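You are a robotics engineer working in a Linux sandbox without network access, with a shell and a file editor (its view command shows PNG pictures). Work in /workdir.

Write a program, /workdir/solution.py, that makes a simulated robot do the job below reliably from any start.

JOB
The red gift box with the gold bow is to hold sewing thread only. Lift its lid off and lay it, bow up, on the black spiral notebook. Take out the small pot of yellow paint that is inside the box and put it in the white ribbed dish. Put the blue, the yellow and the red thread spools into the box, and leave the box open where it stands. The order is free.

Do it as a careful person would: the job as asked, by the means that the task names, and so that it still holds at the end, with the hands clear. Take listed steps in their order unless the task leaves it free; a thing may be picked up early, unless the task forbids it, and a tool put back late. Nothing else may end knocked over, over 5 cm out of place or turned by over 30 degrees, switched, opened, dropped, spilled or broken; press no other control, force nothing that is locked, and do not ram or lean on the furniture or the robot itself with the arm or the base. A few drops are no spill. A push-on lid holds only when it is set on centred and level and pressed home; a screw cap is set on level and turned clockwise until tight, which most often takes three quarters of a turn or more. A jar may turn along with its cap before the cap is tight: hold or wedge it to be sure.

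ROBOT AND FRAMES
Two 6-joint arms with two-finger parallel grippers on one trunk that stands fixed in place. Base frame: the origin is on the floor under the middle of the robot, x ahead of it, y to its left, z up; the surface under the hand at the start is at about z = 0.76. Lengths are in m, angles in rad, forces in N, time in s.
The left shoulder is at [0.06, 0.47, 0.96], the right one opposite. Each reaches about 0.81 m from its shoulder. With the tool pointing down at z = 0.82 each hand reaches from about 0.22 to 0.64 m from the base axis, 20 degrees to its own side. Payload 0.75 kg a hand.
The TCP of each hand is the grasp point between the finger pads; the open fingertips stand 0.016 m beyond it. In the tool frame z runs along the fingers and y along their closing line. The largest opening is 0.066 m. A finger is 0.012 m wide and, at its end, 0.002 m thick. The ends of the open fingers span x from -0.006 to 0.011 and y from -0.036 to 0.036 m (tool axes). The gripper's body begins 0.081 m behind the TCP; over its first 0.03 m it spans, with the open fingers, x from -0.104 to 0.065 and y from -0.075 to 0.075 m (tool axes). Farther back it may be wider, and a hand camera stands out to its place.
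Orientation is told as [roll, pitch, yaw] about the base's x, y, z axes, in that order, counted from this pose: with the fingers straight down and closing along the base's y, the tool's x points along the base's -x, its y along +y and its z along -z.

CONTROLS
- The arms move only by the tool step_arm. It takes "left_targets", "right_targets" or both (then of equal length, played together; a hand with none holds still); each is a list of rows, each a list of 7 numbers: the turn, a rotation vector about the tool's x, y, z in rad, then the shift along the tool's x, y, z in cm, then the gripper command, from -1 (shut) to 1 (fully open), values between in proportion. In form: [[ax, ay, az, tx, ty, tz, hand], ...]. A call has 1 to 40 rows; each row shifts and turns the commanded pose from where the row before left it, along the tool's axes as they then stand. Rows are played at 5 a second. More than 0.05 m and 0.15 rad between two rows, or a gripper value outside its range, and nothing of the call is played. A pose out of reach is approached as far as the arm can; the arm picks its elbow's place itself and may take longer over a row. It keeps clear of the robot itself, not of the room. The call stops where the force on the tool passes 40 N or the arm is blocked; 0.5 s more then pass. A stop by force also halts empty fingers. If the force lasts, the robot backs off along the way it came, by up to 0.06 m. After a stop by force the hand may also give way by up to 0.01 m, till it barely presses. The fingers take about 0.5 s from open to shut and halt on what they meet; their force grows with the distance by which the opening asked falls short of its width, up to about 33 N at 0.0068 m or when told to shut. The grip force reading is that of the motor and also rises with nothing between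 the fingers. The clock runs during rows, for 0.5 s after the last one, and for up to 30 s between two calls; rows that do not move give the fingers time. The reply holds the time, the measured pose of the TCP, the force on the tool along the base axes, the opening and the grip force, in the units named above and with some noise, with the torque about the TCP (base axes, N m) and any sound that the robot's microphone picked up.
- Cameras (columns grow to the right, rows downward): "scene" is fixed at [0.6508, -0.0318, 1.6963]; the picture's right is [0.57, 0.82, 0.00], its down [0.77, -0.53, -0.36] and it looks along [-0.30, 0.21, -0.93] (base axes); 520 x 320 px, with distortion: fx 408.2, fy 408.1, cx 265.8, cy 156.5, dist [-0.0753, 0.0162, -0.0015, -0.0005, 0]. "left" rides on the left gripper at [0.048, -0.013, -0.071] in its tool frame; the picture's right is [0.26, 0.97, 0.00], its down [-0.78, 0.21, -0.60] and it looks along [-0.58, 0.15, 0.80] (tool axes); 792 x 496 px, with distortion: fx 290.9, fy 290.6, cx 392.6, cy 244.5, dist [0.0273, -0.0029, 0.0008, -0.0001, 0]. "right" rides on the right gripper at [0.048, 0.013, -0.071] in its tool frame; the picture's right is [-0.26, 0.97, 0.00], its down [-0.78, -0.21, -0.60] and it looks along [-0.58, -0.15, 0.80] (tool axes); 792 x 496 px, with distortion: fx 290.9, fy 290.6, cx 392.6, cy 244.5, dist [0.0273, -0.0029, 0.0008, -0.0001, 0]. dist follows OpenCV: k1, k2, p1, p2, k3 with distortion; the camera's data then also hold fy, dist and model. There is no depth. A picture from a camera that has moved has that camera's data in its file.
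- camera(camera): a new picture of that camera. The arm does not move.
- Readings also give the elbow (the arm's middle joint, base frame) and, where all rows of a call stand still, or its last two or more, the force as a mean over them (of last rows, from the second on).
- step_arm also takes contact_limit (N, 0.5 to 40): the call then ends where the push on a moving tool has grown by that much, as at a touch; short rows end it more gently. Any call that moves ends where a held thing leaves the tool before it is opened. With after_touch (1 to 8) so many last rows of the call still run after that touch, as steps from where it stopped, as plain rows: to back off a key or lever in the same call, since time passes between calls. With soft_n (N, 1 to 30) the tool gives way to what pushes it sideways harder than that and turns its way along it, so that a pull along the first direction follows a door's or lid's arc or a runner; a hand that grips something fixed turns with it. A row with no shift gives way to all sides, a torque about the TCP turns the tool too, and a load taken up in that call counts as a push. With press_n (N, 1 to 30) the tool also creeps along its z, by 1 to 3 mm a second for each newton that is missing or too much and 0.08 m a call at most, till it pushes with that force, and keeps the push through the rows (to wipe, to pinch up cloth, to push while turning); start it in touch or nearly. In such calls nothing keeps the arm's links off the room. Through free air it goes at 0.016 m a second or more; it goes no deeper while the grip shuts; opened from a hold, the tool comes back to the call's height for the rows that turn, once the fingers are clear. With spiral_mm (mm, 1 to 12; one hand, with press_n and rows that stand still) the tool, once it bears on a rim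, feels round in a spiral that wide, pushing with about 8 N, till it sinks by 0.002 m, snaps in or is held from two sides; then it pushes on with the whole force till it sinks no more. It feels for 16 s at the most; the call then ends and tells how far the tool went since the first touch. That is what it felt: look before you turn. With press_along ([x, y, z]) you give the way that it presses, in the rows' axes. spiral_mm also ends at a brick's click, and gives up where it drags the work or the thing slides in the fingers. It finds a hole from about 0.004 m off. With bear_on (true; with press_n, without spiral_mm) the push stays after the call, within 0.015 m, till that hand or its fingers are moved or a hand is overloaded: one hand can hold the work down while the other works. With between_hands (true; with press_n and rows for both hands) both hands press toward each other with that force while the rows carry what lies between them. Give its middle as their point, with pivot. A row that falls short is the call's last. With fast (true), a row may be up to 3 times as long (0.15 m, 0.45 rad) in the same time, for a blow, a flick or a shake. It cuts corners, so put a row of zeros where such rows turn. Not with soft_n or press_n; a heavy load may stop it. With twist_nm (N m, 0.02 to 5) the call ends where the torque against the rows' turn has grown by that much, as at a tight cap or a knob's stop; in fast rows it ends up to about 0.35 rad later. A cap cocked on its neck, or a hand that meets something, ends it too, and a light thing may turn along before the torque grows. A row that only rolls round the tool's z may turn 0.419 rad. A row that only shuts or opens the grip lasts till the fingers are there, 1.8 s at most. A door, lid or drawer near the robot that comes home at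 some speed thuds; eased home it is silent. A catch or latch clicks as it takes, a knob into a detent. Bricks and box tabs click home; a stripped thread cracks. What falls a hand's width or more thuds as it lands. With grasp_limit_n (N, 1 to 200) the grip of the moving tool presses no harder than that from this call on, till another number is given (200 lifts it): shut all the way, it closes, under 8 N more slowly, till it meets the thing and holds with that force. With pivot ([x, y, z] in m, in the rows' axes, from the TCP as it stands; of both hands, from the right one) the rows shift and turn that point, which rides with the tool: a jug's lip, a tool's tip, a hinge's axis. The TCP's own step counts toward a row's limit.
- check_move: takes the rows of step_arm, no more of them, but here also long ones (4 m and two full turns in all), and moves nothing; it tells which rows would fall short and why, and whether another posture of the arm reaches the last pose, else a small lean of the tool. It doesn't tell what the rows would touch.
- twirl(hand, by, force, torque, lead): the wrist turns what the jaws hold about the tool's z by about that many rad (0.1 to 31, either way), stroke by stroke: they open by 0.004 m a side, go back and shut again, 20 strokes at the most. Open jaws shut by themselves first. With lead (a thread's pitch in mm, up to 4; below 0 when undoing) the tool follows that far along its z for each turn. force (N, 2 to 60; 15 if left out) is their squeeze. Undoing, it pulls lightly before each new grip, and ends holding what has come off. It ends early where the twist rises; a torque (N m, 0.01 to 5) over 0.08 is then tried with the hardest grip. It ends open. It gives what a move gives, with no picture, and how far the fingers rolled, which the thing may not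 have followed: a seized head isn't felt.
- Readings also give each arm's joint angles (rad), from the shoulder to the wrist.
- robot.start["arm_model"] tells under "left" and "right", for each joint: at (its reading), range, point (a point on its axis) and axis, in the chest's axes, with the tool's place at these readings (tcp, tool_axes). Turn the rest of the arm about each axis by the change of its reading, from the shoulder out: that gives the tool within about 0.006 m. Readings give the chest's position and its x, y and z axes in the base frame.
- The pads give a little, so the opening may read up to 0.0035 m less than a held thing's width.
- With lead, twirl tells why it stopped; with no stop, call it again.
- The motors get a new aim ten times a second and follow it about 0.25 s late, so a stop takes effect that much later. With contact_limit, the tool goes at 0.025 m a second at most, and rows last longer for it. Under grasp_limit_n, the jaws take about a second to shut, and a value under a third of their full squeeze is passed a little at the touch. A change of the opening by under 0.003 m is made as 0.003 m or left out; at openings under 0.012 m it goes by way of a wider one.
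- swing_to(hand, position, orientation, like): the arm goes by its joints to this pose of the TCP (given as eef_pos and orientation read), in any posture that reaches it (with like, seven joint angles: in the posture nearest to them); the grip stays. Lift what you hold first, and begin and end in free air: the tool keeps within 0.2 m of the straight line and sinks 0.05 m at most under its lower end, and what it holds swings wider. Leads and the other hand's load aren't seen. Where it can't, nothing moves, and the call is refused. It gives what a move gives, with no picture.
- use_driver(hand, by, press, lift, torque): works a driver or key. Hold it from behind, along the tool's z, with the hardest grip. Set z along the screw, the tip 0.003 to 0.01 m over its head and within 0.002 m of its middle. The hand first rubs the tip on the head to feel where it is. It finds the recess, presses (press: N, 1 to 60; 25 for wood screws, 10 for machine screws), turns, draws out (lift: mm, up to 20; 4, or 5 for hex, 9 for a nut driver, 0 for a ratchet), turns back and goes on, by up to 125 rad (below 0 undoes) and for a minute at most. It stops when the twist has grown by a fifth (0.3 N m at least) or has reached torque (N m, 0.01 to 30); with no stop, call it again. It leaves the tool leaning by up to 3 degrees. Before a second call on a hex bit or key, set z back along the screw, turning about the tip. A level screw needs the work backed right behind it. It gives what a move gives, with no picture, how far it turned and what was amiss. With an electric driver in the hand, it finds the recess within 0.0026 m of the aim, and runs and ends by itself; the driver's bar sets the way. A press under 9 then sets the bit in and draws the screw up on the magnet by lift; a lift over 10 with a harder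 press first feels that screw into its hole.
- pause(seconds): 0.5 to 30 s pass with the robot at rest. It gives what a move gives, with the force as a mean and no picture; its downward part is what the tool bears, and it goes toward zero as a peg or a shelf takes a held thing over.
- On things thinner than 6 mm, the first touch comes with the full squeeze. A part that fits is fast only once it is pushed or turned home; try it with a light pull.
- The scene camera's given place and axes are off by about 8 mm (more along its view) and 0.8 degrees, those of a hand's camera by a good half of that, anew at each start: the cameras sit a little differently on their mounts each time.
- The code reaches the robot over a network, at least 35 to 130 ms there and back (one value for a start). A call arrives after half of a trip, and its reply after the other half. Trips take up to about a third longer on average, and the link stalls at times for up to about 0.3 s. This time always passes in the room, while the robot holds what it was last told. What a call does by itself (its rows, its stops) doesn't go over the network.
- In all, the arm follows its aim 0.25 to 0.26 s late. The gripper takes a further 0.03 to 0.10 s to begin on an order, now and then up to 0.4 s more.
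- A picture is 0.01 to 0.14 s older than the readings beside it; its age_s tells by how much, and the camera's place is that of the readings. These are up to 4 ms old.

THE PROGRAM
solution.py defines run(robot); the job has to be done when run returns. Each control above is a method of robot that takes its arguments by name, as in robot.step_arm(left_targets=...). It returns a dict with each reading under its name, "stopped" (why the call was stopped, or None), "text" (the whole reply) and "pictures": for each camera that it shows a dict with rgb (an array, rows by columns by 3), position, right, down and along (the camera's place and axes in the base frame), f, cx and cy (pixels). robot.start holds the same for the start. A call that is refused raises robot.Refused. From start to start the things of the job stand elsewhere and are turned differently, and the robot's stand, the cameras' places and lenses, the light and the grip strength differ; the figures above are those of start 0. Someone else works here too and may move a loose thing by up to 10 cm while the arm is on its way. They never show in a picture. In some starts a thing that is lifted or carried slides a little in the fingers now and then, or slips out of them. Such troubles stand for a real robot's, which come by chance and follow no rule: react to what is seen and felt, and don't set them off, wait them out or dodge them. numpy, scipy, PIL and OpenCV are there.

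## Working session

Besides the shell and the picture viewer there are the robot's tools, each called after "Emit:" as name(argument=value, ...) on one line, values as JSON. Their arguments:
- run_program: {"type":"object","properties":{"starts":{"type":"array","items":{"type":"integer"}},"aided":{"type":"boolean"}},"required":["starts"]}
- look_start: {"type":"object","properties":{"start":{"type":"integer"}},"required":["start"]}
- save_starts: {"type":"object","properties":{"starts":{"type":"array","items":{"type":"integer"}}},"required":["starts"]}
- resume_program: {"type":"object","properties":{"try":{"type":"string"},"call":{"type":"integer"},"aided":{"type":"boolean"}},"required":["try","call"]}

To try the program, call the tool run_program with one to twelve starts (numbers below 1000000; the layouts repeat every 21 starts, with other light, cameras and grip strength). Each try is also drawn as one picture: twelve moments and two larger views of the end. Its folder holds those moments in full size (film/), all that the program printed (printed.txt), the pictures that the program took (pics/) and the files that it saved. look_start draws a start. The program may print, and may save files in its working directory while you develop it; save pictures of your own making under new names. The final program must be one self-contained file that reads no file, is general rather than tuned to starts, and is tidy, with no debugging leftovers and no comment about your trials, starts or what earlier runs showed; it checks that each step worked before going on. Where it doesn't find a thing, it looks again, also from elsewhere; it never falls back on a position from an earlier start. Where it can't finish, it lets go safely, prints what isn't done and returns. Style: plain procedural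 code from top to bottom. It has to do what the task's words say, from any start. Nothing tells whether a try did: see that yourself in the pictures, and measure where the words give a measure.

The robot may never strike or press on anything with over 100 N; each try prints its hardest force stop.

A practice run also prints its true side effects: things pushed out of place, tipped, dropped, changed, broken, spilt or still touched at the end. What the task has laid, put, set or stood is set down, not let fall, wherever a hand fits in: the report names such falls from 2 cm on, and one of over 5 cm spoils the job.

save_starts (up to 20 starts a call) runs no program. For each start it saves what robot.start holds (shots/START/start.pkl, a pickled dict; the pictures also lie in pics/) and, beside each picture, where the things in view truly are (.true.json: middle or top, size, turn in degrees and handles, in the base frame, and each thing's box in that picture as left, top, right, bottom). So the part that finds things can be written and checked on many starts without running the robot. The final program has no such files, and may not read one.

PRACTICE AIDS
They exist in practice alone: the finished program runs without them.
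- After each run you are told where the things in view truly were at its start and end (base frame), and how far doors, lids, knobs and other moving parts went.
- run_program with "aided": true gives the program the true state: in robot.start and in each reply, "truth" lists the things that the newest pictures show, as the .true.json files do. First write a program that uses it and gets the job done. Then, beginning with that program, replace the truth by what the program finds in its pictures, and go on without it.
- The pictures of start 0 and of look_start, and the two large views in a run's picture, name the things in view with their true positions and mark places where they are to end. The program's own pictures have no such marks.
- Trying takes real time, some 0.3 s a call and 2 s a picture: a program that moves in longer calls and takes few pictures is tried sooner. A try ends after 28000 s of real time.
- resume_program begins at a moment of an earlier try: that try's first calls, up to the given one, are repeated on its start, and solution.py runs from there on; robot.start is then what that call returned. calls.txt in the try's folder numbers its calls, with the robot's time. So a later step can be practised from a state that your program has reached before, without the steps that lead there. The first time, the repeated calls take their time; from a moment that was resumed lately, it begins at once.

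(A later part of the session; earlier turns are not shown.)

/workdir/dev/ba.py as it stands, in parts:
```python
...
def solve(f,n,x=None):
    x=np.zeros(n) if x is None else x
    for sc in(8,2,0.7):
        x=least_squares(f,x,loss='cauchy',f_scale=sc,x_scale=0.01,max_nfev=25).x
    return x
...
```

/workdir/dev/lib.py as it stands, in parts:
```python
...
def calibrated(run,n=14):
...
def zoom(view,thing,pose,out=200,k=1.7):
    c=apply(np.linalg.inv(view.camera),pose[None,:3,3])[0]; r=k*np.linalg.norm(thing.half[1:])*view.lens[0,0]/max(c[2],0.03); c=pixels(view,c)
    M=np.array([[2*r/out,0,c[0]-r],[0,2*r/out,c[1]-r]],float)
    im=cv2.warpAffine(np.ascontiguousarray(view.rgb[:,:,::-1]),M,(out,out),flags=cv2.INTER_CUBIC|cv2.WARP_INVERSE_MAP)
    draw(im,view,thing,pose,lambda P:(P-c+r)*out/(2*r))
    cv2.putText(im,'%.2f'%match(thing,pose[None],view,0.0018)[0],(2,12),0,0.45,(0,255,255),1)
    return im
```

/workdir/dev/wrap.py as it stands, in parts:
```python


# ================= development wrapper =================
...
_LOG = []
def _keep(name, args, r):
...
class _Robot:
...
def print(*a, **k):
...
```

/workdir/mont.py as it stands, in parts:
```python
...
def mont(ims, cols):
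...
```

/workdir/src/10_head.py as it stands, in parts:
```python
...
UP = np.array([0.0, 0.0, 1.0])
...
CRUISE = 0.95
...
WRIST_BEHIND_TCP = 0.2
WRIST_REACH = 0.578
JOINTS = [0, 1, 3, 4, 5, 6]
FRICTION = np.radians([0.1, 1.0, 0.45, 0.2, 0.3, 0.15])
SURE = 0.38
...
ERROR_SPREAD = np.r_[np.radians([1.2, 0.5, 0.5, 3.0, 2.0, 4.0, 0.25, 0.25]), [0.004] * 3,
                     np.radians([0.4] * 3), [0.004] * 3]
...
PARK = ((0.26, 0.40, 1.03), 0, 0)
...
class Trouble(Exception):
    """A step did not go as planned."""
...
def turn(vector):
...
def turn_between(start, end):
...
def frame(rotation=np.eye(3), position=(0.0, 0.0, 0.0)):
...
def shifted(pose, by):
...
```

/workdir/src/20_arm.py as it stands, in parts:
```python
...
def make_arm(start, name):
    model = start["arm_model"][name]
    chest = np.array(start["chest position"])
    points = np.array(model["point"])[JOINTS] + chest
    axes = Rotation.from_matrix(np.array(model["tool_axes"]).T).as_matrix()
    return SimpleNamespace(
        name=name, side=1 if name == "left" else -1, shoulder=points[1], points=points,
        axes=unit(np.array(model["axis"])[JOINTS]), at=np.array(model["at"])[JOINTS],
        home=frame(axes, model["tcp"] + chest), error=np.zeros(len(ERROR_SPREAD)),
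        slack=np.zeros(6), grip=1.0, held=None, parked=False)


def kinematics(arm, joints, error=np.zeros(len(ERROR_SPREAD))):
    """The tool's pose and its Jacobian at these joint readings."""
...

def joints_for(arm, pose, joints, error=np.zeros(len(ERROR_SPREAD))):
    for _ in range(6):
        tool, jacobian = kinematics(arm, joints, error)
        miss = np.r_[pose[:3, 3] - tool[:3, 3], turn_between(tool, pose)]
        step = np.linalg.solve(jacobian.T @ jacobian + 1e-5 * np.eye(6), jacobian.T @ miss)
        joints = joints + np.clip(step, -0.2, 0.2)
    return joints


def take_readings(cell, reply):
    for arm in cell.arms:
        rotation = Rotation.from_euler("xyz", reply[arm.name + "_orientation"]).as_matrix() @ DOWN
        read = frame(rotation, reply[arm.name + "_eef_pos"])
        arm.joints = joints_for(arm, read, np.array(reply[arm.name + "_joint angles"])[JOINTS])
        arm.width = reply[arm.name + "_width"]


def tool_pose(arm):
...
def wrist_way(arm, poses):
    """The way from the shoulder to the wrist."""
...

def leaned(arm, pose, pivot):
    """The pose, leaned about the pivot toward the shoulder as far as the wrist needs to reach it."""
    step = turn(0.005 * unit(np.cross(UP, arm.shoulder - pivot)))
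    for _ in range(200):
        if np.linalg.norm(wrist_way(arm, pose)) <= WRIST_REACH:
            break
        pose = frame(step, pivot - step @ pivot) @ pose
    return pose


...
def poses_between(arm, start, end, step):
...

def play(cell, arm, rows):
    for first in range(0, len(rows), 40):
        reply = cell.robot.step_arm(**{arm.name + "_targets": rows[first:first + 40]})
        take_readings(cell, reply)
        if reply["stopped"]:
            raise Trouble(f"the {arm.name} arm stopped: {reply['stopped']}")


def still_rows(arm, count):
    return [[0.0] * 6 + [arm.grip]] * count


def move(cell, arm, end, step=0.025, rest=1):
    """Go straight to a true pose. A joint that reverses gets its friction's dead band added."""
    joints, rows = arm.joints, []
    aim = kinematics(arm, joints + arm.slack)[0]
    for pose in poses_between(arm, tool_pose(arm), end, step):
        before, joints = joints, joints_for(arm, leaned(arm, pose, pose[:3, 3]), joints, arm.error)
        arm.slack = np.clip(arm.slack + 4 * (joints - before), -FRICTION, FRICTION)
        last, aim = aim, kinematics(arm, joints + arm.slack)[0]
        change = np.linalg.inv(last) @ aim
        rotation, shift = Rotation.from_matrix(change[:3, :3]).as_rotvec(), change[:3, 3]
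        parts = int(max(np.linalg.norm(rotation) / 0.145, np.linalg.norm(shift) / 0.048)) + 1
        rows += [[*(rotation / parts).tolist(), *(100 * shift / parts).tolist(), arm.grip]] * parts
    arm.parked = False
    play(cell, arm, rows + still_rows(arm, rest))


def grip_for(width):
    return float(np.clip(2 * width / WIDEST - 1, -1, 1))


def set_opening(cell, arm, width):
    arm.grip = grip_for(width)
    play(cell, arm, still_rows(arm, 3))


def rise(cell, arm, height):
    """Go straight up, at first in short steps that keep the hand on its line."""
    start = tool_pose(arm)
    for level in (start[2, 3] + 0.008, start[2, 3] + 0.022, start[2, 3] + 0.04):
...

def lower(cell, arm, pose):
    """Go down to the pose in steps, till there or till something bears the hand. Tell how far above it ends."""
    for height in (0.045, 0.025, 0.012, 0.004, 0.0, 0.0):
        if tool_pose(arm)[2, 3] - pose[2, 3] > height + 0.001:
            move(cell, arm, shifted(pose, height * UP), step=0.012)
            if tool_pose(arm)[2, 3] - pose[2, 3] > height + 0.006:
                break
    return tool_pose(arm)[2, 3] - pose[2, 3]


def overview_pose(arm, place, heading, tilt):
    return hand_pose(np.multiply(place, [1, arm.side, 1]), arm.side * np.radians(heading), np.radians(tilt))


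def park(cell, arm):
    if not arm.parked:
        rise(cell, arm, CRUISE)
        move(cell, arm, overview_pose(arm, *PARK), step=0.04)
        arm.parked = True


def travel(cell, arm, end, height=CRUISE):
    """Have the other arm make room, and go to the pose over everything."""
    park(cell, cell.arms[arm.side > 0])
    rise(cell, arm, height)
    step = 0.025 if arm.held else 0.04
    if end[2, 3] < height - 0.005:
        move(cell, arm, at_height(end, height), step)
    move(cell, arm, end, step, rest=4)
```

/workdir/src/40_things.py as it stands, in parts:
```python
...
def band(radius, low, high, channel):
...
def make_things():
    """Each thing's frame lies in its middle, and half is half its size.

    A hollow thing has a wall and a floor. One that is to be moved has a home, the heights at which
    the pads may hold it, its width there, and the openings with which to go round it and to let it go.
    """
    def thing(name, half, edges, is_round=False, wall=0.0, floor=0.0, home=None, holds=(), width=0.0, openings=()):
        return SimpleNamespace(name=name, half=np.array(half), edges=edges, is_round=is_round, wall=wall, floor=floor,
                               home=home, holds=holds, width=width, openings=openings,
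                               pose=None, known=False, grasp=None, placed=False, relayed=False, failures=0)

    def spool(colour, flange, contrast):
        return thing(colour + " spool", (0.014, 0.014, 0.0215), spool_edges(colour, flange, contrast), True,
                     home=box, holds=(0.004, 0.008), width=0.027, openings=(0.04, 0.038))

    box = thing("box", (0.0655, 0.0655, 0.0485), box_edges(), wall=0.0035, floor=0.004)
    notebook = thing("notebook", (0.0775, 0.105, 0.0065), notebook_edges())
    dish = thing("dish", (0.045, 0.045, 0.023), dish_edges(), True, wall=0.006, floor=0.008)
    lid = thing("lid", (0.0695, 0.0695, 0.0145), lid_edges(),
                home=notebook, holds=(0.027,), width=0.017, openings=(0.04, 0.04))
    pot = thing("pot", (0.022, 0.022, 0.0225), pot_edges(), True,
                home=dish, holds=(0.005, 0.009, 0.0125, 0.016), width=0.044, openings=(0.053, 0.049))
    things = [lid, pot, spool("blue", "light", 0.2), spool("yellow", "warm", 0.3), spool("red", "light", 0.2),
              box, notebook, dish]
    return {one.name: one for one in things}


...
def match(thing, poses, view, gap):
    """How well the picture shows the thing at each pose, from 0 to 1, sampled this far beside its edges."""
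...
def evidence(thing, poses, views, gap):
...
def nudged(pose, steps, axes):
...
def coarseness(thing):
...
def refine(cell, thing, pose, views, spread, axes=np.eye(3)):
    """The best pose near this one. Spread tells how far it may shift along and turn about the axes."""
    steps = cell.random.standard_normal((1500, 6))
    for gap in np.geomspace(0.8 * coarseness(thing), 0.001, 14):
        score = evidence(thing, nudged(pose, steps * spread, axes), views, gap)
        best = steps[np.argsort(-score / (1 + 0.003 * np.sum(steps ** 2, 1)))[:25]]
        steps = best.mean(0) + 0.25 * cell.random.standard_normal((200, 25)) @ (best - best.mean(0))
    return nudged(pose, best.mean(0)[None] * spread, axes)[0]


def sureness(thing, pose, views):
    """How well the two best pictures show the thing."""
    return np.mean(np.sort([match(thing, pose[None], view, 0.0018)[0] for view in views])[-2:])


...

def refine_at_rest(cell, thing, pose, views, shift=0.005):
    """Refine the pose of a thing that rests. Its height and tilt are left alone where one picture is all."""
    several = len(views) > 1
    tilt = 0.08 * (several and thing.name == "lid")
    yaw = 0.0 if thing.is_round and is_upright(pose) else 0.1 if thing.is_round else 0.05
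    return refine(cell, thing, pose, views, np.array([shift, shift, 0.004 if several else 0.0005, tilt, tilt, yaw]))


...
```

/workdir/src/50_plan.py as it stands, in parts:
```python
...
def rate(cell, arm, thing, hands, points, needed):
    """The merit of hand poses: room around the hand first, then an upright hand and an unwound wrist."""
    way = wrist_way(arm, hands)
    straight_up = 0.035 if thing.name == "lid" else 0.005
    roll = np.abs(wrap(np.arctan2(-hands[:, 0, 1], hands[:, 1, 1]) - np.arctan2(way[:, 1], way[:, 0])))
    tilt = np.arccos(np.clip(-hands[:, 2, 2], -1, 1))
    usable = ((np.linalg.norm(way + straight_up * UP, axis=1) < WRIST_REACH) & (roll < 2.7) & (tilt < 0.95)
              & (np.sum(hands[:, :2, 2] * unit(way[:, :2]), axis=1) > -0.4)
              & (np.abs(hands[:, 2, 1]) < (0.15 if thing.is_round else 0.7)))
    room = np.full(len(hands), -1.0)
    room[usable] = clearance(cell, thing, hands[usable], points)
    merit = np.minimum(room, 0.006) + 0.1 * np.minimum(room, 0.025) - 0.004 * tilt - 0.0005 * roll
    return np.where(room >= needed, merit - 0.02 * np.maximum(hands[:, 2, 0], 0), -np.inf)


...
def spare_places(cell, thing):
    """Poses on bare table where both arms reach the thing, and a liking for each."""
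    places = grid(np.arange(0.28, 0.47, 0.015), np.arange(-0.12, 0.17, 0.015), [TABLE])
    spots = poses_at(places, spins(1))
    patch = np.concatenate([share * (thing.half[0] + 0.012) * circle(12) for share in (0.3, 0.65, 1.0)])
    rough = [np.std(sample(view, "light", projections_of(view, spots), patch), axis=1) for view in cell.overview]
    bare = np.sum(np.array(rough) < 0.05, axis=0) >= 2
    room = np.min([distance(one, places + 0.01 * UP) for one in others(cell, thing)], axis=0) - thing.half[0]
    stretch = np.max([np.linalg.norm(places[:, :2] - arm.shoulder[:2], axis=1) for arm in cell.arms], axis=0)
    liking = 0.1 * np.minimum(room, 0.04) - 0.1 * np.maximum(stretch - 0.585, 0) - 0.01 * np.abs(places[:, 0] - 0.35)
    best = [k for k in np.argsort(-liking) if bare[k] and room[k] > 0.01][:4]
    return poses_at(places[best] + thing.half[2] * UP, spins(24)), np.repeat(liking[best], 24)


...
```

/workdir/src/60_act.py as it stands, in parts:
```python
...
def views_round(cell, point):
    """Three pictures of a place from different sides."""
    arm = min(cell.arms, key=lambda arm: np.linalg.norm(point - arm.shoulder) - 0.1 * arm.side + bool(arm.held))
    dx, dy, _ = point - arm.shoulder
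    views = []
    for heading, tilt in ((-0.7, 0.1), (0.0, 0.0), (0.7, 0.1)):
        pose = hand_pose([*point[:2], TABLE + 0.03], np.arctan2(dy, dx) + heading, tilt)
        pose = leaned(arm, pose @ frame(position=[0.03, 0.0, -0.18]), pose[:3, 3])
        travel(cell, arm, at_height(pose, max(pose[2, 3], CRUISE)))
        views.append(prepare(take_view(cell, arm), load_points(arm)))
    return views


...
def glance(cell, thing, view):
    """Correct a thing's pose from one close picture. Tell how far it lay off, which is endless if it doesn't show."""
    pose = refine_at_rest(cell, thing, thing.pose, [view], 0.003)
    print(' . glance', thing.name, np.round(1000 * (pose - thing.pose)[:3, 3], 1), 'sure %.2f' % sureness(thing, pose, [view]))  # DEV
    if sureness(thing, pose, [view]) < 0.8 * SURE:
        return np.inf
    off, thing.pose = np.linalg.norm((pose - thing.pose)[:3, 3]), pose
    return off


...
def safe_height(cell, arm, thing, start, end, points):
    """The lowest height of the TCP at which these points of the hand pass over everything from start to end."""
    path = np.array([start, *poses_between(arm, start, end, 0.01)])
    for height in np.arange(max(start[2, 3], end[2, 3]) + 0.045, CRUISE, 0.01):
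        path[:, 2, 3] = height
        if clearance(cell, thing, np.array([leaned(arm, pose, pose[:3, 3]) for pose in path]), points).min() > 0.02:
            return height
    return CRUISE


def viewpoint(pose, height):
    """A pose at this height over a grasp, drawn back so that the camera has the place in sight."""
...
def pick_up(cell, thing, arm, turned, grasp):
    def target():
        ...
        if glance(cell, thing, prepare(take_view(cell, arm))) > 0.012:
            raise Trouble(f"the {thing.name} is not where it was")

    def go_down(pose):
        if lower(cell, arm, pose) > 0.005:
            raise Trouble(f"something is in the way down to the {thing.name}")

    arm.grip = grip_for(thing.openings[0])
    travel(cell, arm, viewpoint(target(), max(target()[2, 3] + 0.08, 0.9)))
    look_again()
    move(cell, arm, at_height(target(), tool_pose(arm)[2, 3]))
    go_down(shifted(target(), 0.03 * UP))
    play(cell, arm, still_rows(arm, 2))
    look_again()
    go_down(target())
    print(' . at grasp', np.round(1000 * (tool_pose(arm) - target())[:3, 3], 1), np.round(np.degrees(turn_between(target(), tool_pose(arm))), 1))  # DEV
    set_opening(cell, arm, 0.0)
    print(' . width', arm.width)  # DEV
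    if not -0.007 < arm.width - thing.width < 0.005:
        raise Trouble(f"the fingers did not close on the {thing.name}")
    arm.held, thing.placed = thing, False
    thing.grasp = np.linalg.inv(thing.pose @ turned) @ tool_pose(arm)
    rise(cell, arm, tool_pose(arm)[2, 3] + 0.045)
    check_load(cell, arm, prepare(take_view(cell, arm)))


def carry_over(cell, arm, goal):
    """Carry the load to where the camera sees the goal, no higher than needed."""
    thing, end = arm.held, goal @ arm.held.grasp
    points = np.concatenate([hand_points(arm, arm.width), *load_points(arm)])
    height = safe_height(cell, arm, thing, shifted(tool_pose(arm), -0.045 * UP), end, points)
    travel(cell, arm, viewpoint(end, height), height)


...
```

View /workdir/view/s.png

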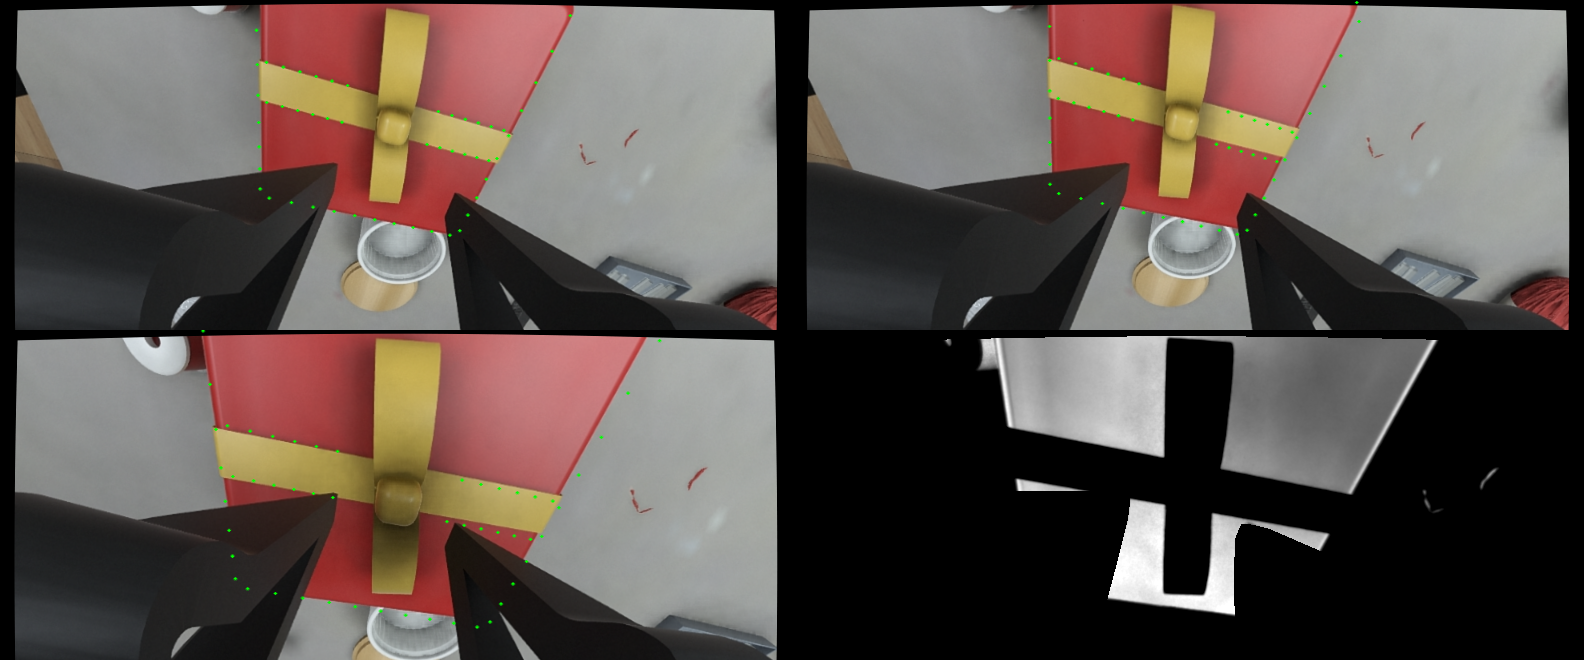

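```bash
cd /workdir && python - <<'E'
s=open('src/10_head.py').read()
s=s.replace("WRIST_REACH = 0.578","EASY_REACH = 0.572\nWRIST_REACH = 0.59").replace("[0.1, 1.0, 0.45, 0.2, 0.3, 0.15]","[0.12, 1.25, 0.45, 0.2, 0.3, 0.15]")
open('src/10_head.py','w').write(s)

s=open('src/20_arm.py').read()
s=s.replace("slack=np.zeros(6), grip=1.0,","slack=np.zeros(6), stretch=EASY_REACH, grip=1.0,")
a=s.index('def joints_for'); b=s.index('def take_readings')
s=s[:a]+'''def joints_for(arm, pose, joints, error=np.zeros(len(ERROR_SPREAD)), free=np.ones(6)):
    """The joint readings for a pose. Where not all joints are free, the place counts more than the turn."""
    weights = np.array([1, 1, 1, 0.05, 0.05, 0.05])
    for _ in range(6):
        tool, jacobian = kinematics(arm, joints, error)
        miss = weights * np.r_[pose[:3, 3] - tool[:3, 3], turn_between(tool, pose)]
        jacobian = weights[:, None] * jacobian * free
        step = np.linalg.solve(jacobian.T @ jacobian + 1e-7 * np.eye(6), jacobian.T @ miss)
        joints = joints + np.clip(step, -0.2, 0.2)
    return joints


'''+s[b:]
s=s.replace('''def leaned(''','''def reach_of(arm, poses):
    return np.linalg.norm(wrist_way(arm, poses), axis=-1)


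def leaned(''').replace("if np.linalg.norm(wrist_way(arm, pose)) <= WRIST_REACH:","if reach_of(arm, pose) <= arm.stretch:")
a=s.index('def play'); b=s.index('def grip_for')
s=s[:a]+'''def play(cell, arm, rows):
    """Play the rows, and tell why they were stopped if they were."""
    for first in range(0, len(rows), 40):
        reply = cell.robot.step_arm(**{arm.name + "_targets": rows[first:first + 40]})
        take_readings(cell, reply)
        if reply["stopped"]:
            return reply["stopped"]


def still_rows(arm, count):
    return [[0.0] * 6 + [arm.grip]] * count


def joint_path(arm, end, step):
    """The joints on the straight way to a pose. The sticky shoulder is spared a small reversal."""
    poses = [leaned(arm, pose, pose[:3, 3]) for pose in poses_between(arm, tool_pose(arm), end, step)]
    for free in (np.ones(6), np.array([1, 0, 1, 1, 1, 1])):
        path = [arm.joints]
        for pose in poses:
            path.append(joints_for(arm, pose, path[-1], arm.error, free))
        shoulder = np.array(path)[:, 1] - arm.joints[1]
        if shoulder[-1] * arm.slack[1] > 0 or np.abs(shoulder).max() > 0.012:
            break
    return path


def move(cell, arm, end, step=0.025, rest=1):
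    """Go straight to a true pose. A joint that reverses gets the slack of its friction added."""
    arm.parked = False
    for _ in range(4):
        path, rows = joint_path(arm, end, step), []
        aim = kinematics(arm, arm.joints + arm.slack)[0]
        for before, joints in zip(path, path[1:]):
            arm.slack = np.clip(arm.slack + 6 * (joints - before), -FRICTION, FRICTION)
            last, aim = aim, kinematics(arm, joints + arm.slack)[0]
            change = np.linalg.inv(last) @ aim
            rotation, shift = Rotation.from_matrix(change[:3, :3]).as_rotvec(), change[:3, 3]
            parts = int(max(np.linalg.norm(rotation) / 0.145, np.linalg.norm(shift) / 0.048)) + 1
            rows += [[*(rotation / parts).tolist(), *(100 * shift / parts).tolist(), arm.grip]] * parts
        stopped = play(cell, arm, rows + still_rows(arm, rest))
        if not stopped:
            arm.slack = np.clip(arm.slack + path[-1] - arm.joints, -FRICTION, FRICTION)
            return
        arm.slack = np.zeros(6)
        print(' . stopped', stopped[:150], 'reach %.3f' % reach_of(arm, tool_pose(arm)))  # DEV
        # In a nearly stretched arm the joints' friction alone can read as the force that stops a call.
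        if "force" not in stopped or reach_of(arm, tool_pose(arm)) < EASY_REACH + 0.003:
            break
    raise Trouble(f"the {arm.name} arm stopped: {stopped}")


'''+s[b:]
a=s.index('def lower'); b=s.index('def overview_pose')
s=s[:a]+'''def lower(cell, arm, pose):
    """Go down to the pose in steps, till there or till something bears the hand. Tell how far above it ends."""
    def above():
        return tool_pose(arm)[2, 3] - pose[2, 3]

    behind = 0.0
    for height in (0.045, 0.025, 0.012, 0.005, 0.001, 0.0):
        if above() > height + 0.0015:
            move(cell, arm, shifted(pose, height * UP), step=0.012)
            behind = behind + above() - height if above() - height > 0.003 else 0.0
            if behind > 0.013:
                break
    return above()


'''+s[b:]
s=s.replace('''def travel(cell, arm, end, height=CRUISE):
    """Have the other arm make room, and go to the pose over everything."""
    park(cell, cell.arms[arm.side > 0])
    rise(cell, arm, height)
''','''def travel(cell, arm, end, height=CRUISE, stretch=EASY_REACH):
    """Have the other arm make room, and go to the pose over everything."""
    park(cell, cell.arms[arm.side > 0])
    rise(cell, arm, height)
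    arm.stretch = max(stretch, EASY_REACH)
''')
s=s.replace('''        rise(cell, arm, CRUISE)
        move(cell, arm, overview_pose(arm, *PARK), step=0.04)
''','''        rise(cell, arm, CRUISE)
        arm.stretch = EASY_REACH
        move(cell, arm, overview_pose(arm, *PARK), step=0.04)
''')
open('src/20_arm.py','w').write(s)

s=open('src/50_plan.py').read()
s=s.replace('''    straight_up = 0.035 if thing.name == "lid" else 0.005
''','''    reach = np.linalg.norm(way + (0.035 if thing.name == "lid" else 0.005) * UP, axis=1)
''').replace("usable = ((np.linalg.norm(way + straight_up * UP, axis=1) < WRIST_REACH)","usable = ((reach < WRIST_REACH)")
s=s.replace('''    merit = np.minimum(room, 0.006) + 0.1 * np.minimum(room, 0.025) - 0.004 * tilt - 0.0005 * roll
    return np.where(room >= needed, merit - 0.02 * np.maximum(hands[:, 2, 0], 0), -np.inf)''','''    strain = 0.004 * tilt + 0.0005 * roll + 0.25 * np.maximum(reach - EASY_REACH, 0)
    poor_sight = 0.02 * np.maximum(hands[:, 2, 0], 0)
    merit = np.minimum(room, 0.006) + 0.1 * np.minimum(room, 0.025) - strain - poor_sight
    return np.where(room >= needed, merit, -np.inf)''')
s=s.replace("stretch - 0.585","stretch - EASY_REACH")
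open('src/50_plan.py','w').write(s)

s=open('src/60_act.py').read()
s=s.replace('''    travel(cell, arm, viewpoint(target(), max(target()[2, 3] + 0.08, 0.9)))
''','''    stretch = reach_of(arm, shifted(target(), (0.035 if thing.name == "lid" else 0.005) * UP))
    travel(cell, arm, viewpoint(target(), max(target()[2, 3] + 0.08, 0.9)), CRUISE, stretch)
''')
s=s.replace("travel(cell, arm, viewpoint(end, height), height)","travel(cell, arm, viewpoint(end, height), height, reach_of(arm, shifted(end, 0.005 * UP)))")
s=s.replace("np.array([leaned(arm, pose, pose[:3, 3]) for pose in path])","path")
s=s.replace('''        pose = leaned(arm, pose @ frame(position=[0.03, 0.0, -0.18]), pose[:3, 3])
''','''        pose = leaned(arm, pose @ frame(position=[0.03, 0.0, -0.19]), pose[:3, 3])
''')
open('src/60_act.py','w').write(s)

s=open('src/40_things.py').read()
a=s.index('    steps = cell.random.standard_normal((1500'); b=s.index('def sureness')
s=s[:a]+'''    widest = max(spread[:3])
    steps = cell.random.standard_normal((1500, 6))
    for gap in np.geomspace(min(0.8 * coarseness(thing), widest), 0.001, 12):
        score = evidence(thing, nudged(pose, steps * spread, axes), views, gap)
        best = steps[np.argsort(-score / (1 + 0.01 * np.sum(steps ** 2, 1)))[:20]]
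        steps = (best.mean(0) + 0.22 * cell.random.standard_normal((250, 20)) @ (best - best.mean(0))
                 + 0.25 * gap / widest * cell.random.standard_normal((250, 6)))
    return nudged(pose, best.mean(0)[None] * spread, axes)[0]


'''+s[b:]
s=s.replace("def refine_at_rest(cell, thing, pose, views, shift=0.005):","def refine_at_rest(cell, thing, pose, views):")
s=s.replace('''    several = len(views) > 1
''','''    several = len(views) > 1
    shift = max(0.005, 0.6 * coarseness(thing)) if several else 0.003
''').replace("else 0.1 if thing.is_round else 0.05","else 0.1 if thing.is_round else 0.05 if several else 0.02")
s=s.replace("width=0.027, openings=(0.04, 0.038)","width=0.022, openings=(0.04, 0.036)").replace("width=0.044, openings=(0.053, 0.049)","width=0.04, openings=(0.052, 0.048)").replace("width=0.017,","width=0.016,")
open('src/40_things.py','w').write(s)
s=open('src/60_act.py').read()
s=s.replace("refine_at_rest(cell, thing, thing.pose, [view], 0.003)","refine_at_rest(cell, thing, thing.pose, [view])").replace("if not -0.007 < arm.width - thing.width < 0.005:","if not -0.005 < arm.width - thing.width < 0.007:")
open('src/60_act.py','w').write(s)
E
cat > dev/t7.py <<'E'
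import sys,time; sys.path.insert(0,'/workdir/dev')
from lib import *
from scipy.optimize import minimize
cell,V,L=calibrated('010_start0'); th=cell.things; pot=th['pot']
D=[]
for idx,p in (([32,33,34,35,36],(0.3459,0.0056,0.783)),([25,26,27,28,29],(0.494,0.096,0.787))):
    vs=[V[i] for i in idx]; cap=SimpleNamespace(edges=pot.edges[:1],half=pot.half)
    Q=refine(cell,cap,frame(position=p),vs,np.array([.003,.003,.003,0,0,0])); print(Q[:3,3]); D+=[(Q,v) for v in vs]
def fit(make,x0,D):
    def f(x):
        t=SimpleNamespace(edges=[make(*(x/1000))]); return -np.mean([match(t,Q[None],v,0.001)[0] for Q,v in D])
    x0=np.array(x0,float); r=minimize(f,x0,method='Nelder-Mead',options=dict(initial_simplex=np.vstack([x0,x0-2*np.eye(len(x0))]),maxfev=150)); print(x0,round(-f(x0),2),'->',np.round(r.x,1),round(-r.fun,2))
fit(lambda r,l,h:band(r,l,h,'yellow'),[21.5,-6,4],D[:5]); fit(lambda r,l,h:band(r,l,h,'yellow'),[21.5,-6,4],D)
ims=[zoom(v,pot,Q,310,1.25) for Q,v in D]
cv2.imwrite('/workdir/view/s.png',mont(ims,5))
E
python dev/t7.py
```

```text
[0.3459 0.0048 0.7834]
[0.4942 0.095  0.7875]
[21.5 -6.   4. ] 0.13 -> [ 20.6  -4.2 -27.5] 0.37
[21.5 -6.   4. ] 0.11 -> [ 20.8  -3.4 -31.9] 0.29
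```

View /workdir/view/s.png

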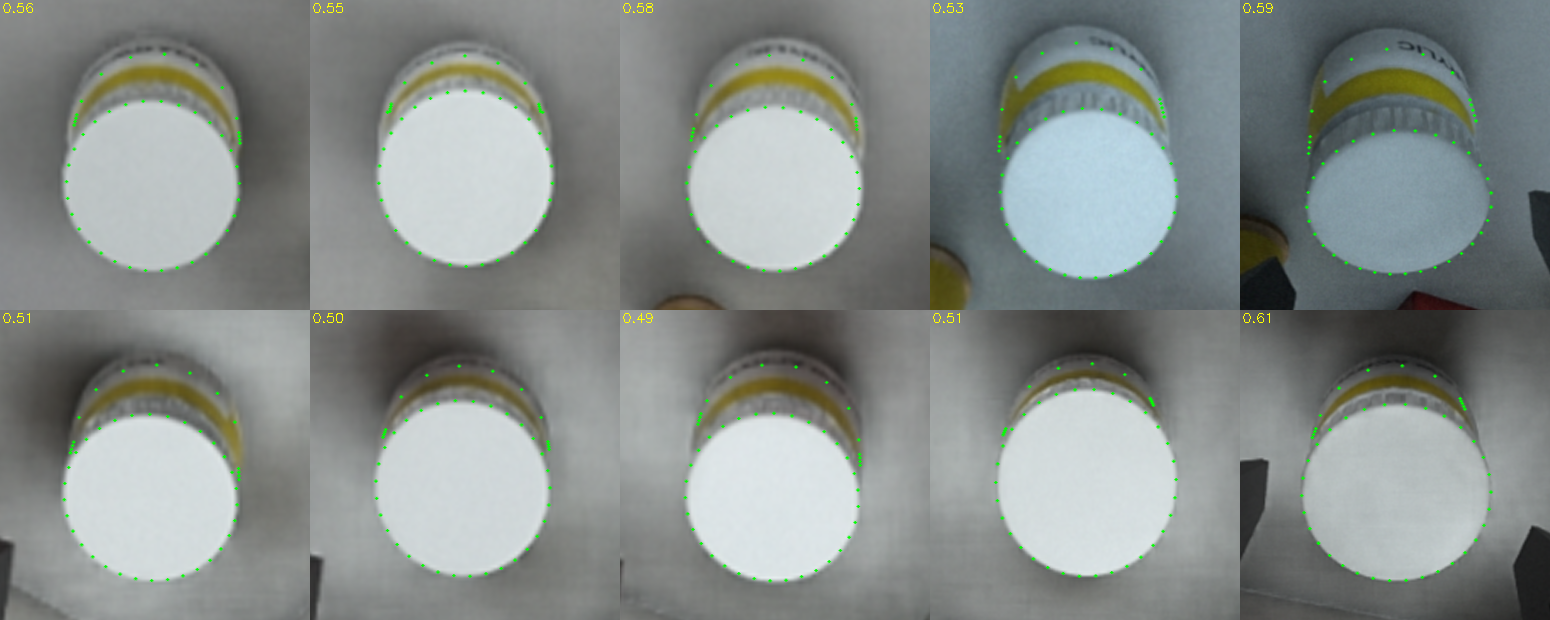

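```bash
cd /workdir && cat build.sh && wc -l src/*.py && cat src/10_head.py src/20_arm.py
```

```text
#!/bin/bash
cd /workdir
if [ "$1" = final ]; then cat src/*.py | grep -v '# DEV$' > solution.py; else cat src/*.py dev/wrap.py > solution.py; fi
python -c "compile(open('solution.py').read(),'s','exec')"
  118 src/10_head.py
  195 src/20_arm.py
   80 src/30_cal.py
  274 src/40_things.py
  117 src/50_plan.py
  292 src/60_act.py
 1076 total
"""Open the red gift box, move its paint pot to the dish and put the three thread spools into it.

Both arms first calibrate themselves from their own pictures. Things are then found by laying
their known outlines over the hand cameras' pictures. Every move of a thing is planned against a
model of the hand, looked at from close up, and checked afterwards.

Lengths are in m and angles in rad. A pose is a 4 x 4 matrix in the base frame.
"""
import itertools
from types import SimpleNamespace

import cv2
import numpy as np
from scipy.optimize import least_squares
from scipy.spatial.transform import Rotation

UP = np.array([0.0, 0.0, 1.0])
DOWN = np.diag([-1.0, 1.0, -1.0])
TABLE = 0.76
CRUISE = 0.95
WORK_AREA = ((0.18, 0.72), (-0.42, 0.55))
WIDEST = 0.066
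PAD = np.array([0.003, 0.0, 0.008])
WRIST_BEHIND_TCP = 0.2
EASY_REACH = 0.572
WRIST_REACH = 0.59
JOINTS = [0, 1, 3, 4, 5, 6]
FRICTION = np.radians([0.12, 1.25, 0.45, 0.2, 0.3, 0.15])
SURE = 0.38

# How far off an arm may be: its six joints, its base's tilt and place, its camera's axes and place.
ERROR_SPREAD = np.r_[np.radians([1.2, 0.5, 0.5, 3.0, 2.0, 4.0, 0.25, 0.25]), [0.004] * 3,
                     np.radians([0.4] * 3), [0.004] * 3]

# Sections of a finger in mm: the tool's z, its least and greatest x, and its thickness along y.
FINGER = [(15, 0, 6, 2), (8, -3, 9, 5), (2, -6, 10, 8), (-4, -8, 11, 10.5), (-10, -10, 12, 13),
          (-16, -13, 14, 15.5), (-22, -15, 16, 18), (-28, -18, 17, 21), (-34, -20, 18, 24), (-40, -22, 22, 27),
          (-46, -24, 25, 27), (-52, -26, 27, 27), (-58, -22, 22, 31), (-64, -18, 18, 31)]

# Undersides of the left hand's body and cameras in mm: from and to in the tool's x and y, and its z.
BODY = [(-21, 21, -74, 74, -70), (-38, 30, -79, 79, -84), (30, 46, -25, 0, -72), (46, 62, -25, 0, -80),
        (-114, -60, -30, 30, -94), (40, 50, -40, 40, -107), (40, 40, -30, 30, -140), (40, 40, -30, 30, -180)]

# Places, headings and tilts (degrees) of the left hand's overview; the right hand's are mirrored.
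PARK = ((0.26, 0.40, 1.03), 0, 0)
SURVEY = [((0.24, 0.14, 1.03), 0, 0), ((0.30, 0.00, 1.02), 25, 0), ((0.40, 0.10, 1.00), -25, 0),
          ((0.46, 0.14, 0.98), -55, 12), ((0.40, 0.16, 0.96), -5, 28), ((0.42, 0.32, 0.96), -65, 15),
          ((0.36, 0.30, 1.02), 10, -10)]


class Trouble(Exception):
    """A step did not go as planned."""


# ---------------------------------------------------------------- geometry

def turn(vector):
    return cv2.Rodrigues(np.asarray(vector, float))[0]


def turn_between(start, end):
    return Rotation.from_matrix(end[:3, :3] @ start[:3, :3].T).as_rotvec()


def frame(rotation=np.eye(3), position=(0.0, 0.0, 0.0)):
    pose = np.eye(4)
    pose[:3, :3], pose[:3, 3] = rotation, position
    return pose


def shifted(pose, by):
    return frame(pose[:3, :3], pose[:3, 3] + by)


def at_height(pose, height):
    return shifted(pose, (height - pose[2, 3]) * UP)


def apply(poses, points):
    return points @ np.swapaxes(poses[..., :3, :3], -1, -2) + poses[..., None, :3, 3]


def unit(vectors):
    return vectors / (np.linalg.norm(vectors, axis=-1, keepdims=True) + 1e-12)


def wrap(angle):
    return (angle + np.pi) % (2 * np.pi) - np.pi


def hand_pose(position, yaw, tilt=0.0):
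    """The fingers close along a level line and point down, tilted toward the heading yaw."""
    return frame(turn(yaw * UP) @ turn([0.0, -tilt, 0.0]) @ DOWN, position)




def tilt_of(pose):
    return np.arccos(np.clip(pose[2, 2], -1, 1))


def yaw_of(pose):
    return np.arctan2(pose[1, 0], pose[0, 0])


def grid(*axes):
    return np.stack(np.meshgrid(*axes, indexing="ij"), axis=-1).reshape(-1, len(axes))


def poses_at(places, rotations):
    """Every place with every rotation."""
    poses = np.tile(np.eye(4), (len(places), len(rotations), 1, 1))
    poses[..., :3, :3], poses[..., :3, 3] = rotations, np.asarray(places)[:, None]
    return poses.reshape(-1, 4, 4)


def spins(count):
    return np.array([turn(2 * np.pi * k / count * UP) for k in range(count)])
# ---------------------------------------------------------------- arms

def make_arm(start, name):
    model = start["arm_model"][name]
    chest = np.array(start["chest position"])
    points = np.array(model["point"])[JOINTS] + chest
    axes = Rotation.from_matrix(np.array(model["tool_axes"]).T).as_matrix()
    return SimpleNamespace(
        name=name, side=1 if name == "left" else -1, shoulder=points[1], points=points,
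        axes=unit(np.array(model["axis"])[JOINTS]), at=np.array(model["at"])[JOINTS],
        home=frame(axes, model["tcp"] + chest), error=np.zeros(len(ERROR_SPREAD)),
        slack=np.zeros(6), stretch=EASY_REACH, grip=1.0, held=None, parked=False)


def kinematics(arm, joints, error=np.zeros(len(ERROR_SPREAD))):
    """The tool's pose and its Jacobian at these joint readings."""
    tilt = turn([error[6], error[7], 0.0])
    link = frame(tilt, arm.shoulder - tilt @ arm.shoulder + error[8:11])
    axes, points = [], []
    for axis, point, angle in zip(arm.axes, arm.points, joints - arm.at + error[:6]):
        axes.append(link[:3, :3] @ axis)
        points.append(link[:3, :3] @ point + link[:3, 3])
        rotation = turn(axis * angle)
        link = link @ frame(rotation, point - rotation @ point)
    tool = link @ arm.home
    return tool, np.vstack([np.cross(axes, tool[:3, 3] - points).T, np.transpose(axes)])


def joints_for(arm, pose, joints, error=np.zeros(len(ERROR_SPREAD)), free=np.ones(6)):
    """The joint readings for a pose. Where not all joints are free, the place counts more than the turn."""
    weights = np.array([1, 1, 1, 0.05, 0.05, 0.05])
    for _ in range(6):
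        tool, jacobian = kinematics(arm, joints, error)
        miss = weights * np.r_[pose[:3, 3] - tool[:3, 3], turn_between(tool, pose)]
        jacobian = weights[:, None] * jacobian * free
        step = np.linalg.solve(jacobian.T @ jacobian + 1e-7 * np.eye(6), jacobian.T @ miss)
        joints = joints + np.clip(step, -0.2, 0.2)
    return joints


def take_readings(cell, reply):
    for arm in cell.arms:
        rotation = Rotation.from_euler("xyz", reply[arm.name + "_orientation"]).as_matrix() @ DOWN
        read = frame(rotation, reply[arm.name + "_eef_pos"])
        arm.joints = joints_for(arm, read, np.array(reply[arm.name + "_joint angles"])[JOINTS])
        arm.width = reply[arm.name + "_width"]


def tool_pose(arm):
    return kinematics(arm, arm.joints, arm.error)[0]


def wrist_way(arm, poses):
    """The way from the shoulder to the wrist."""
    return poses[..., :3, 3] - WRIST_BEHIND_TCP * poses[..., :3, 2] - arm.shoulder - arm.error[8:11]


def reach_of(arm, poses):
    return np.linalg.norm(wrist_way(arm, poses), axis=-1)


def leaned(arm, pose, pivot):
    """The pose, leaned about the pivot toward the shoulder as far as the wrist needs to reach it."""
    step = turn(0.005 * unit(np.cross(UP, arm.shoulder - pivot)))
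    for _ in range(200):
        if reach_of(arm, pose) <= arm.stretch:
            break
        pose = frame(step, pivot - step @ pivot) @ pose
    return pose


def lean_and_yaw(arm, pose):
    """An orientation as a lean off the vertical and a yaw that the wrist reaches without unwinding."""
    across = np.cross(-UP, pose[:3, 2])
    lean = unit(across) * np.arctan2(np.linalg.norm(across), -pose[2, 2])
    level = turn(-lean) @ pose[:3, :3] @ DOWN
    dx, dy, _ = wrist_way(arm, pose)
    bearing = np.arctan2(dy, dx)
    return lean, bearing + wrap(np.arctan2(level[1, 0], level[0, 0]) - bearing)


def poses_between(arm, start, end, step):
    (lean0, yaw0), (lean1, yaw1) = lean_and_yaw(arm, start), lean_and_yaw(arm, end)
    way = end[:3, 3] - start[:3, 3]
    count = int(max(np.linalg.norm(way) / step, (np.linalg.norm(lean1 - lean0) + abs(yaw1 - yaw0)) / 0.1)) + 1
    return [frame(turn(lean0 + t * (lean1 - lean0)) @ turn((yaw0 + t * (yaw1 - yaw0)) * UP) @ DOWN,
                  start[:3, 3] + t * way) for t in np.arange(1, count + 1) / count]


def play(cell, arm, rows):
    """Play the rows, and tell why they were stopped if they were."""
    for first in range(0, len(rows), 40):
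        reply = cell.robot.step_arm(**{arm.name + "_targets": rows[first:first + 40]})
        take_readings(cell, reply)
        if reply["stopped"]:
            return reply["stopped"]


def still_rows(arm, count):
    return [[0.0] * 6 + [arm.grip]] * count


def joint_path(arm, end, step):
    """The joints on the straight way to a pose. The sticky shoulder is spared a small reversal."""
    poses = [leaned(arm, pose, pose[:3, 3]) for pose in poses_between(arm, tool_pose(arm), end, step)]
    for free in (np.ones(6), np.array([1, 0, 1, 1, 1, 1])):
        path = [arm.joints]
        for pose in poses:
            path.append(joints_for(arm, pose, path[-1], arm.error, free))
        shoulder = np.array(path)[:, 1] - arm.joints[1]
        if shoulder[-1] * arm.slack[1] > 0 or np.abs(shoulder).max() > 0.012:
            break
    return path


def move(cell, arm, end, step=0.025, rest=1):
    """Go straight to a true pose. A joint that reverses gets the slack of its friction added."""
    arm.parked = False
    for _ in range(4):
        path, rows = joint_path(arm, end, step), []
        aim = kinematics(arm, arm.joints + arm.slack)[0]
        for before, joints in zip(path, path[1:]):
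            arm.slack = np.clip(arm.slack + 6 * (joints - before), -FRICTION, FRICTION)
            last, aim = aim, kinematics(arm, joints + arm.slack)[0]
            change = np.linalg.inv(last) @ aim
            rotation, shift = Rotation.from_matrix(change[:3, :3]).as_rotvec(), change[:3, 3]
            parts = int(max(np.linalg.norm(rotation) / 0.145, np.linalg.norm(shift) / 0.048)) + 1
            rows += [[*(rotation / parts).tolist(), *(100 * shift / parts).tolist(), arm.grip]] * parts
        stopped = play(cell, arm, rows + still_rows(arm, rest))
        if not stopped:
            arm.slack = np.clip(arm.slack + path[-1] - arm.joints, -FRICTION, FRICTION)
            return
        arm.slack = np.zeros(6)
        print(' . stopped', stopped[:150], 'reach %.3f' % reach_of(arm, tool_pose(arm)))  # DEV
        # In a nearly stretched arm the joints' friction alone can read as the force that stops a call.
        if "force" not in stopped or reach_of(arm, tool_pose(arm)) < EASY_REACH + 0.003:
            break
    raise Trouble(f"the {arm.name} arm stopped: {stopped}")


def grip_for(width):
    return float(np.clip(2 * width / WIDEST - 1, -1, 1))


def set_opening(cell, arm, width):
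    arm.grip = grip_for(width)
    play(cell, arm, still_rows(arm, 3))


def rise(cell, arm, height):
    """Go straight up, at first in short steps that keep the hand on its line."""
    start = tool_pose(arm)
    for level in (start[2, 3] + 0.008, start[2, 3] + 0.022, start[2, 3] + 0.04):
        if level < height and level < CRUISE - 0.02:
            move(cell, arm, at_height(start, level), step=0.008)
    if start[2, 3] < height - 0.005:
        move(cell, arm, at_height(start, height))


def lower(cell, arm, pose):
    """Go down to the pose in steps, till there or till something bears the hand. Tell how far above it ends."""
    def above():
        return tool_pose(arm)[2, 3] - pose[2, 3]

    behind = 0.0
    for height in (0.045, 0.025, 0.012, 0.005, 0.001, 0.0):
        if above() > height + 0.0015:
            move(cell, arm, shifted(pose, height * UP), step=0.012)
            behind = behind + above() - height if above() - height > 0.003 else 0.0
            if behind > 0.013:
                break
    return above()


def overview_pose(arm, place, heading, tilt):
    return hand_pose(np.multiply(place, [1, arm.side, 1]), arm.side * np.radians(heading), np.radians(tilt))


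def park(cell, arm):
    if not arm.parked:
        rise(cell, arm, CRUISE)
        arm.stretch = EASY_REACH
        move(cell, arm, overview_pose(arm, *PARK), step=0.04)
        arm.parked = True


def travel(cell, arm, end, height=CRUISE, stretch=EASY_REACH):
    """Have the other arm make room, and go to the pose over everything."""
    park(cell, cell.arms[arm.side > 0])
    rise(cell, arm, height)
    arm.stretch = max(stretch, EASY_REACH)
    step = 0.025 if arm.held else 0.04
    if end[2, 3] < height - 0.005:
        move(cell, arm, at_height(end, height), step)
    move(cell, arm, end, step, rest=4)
```

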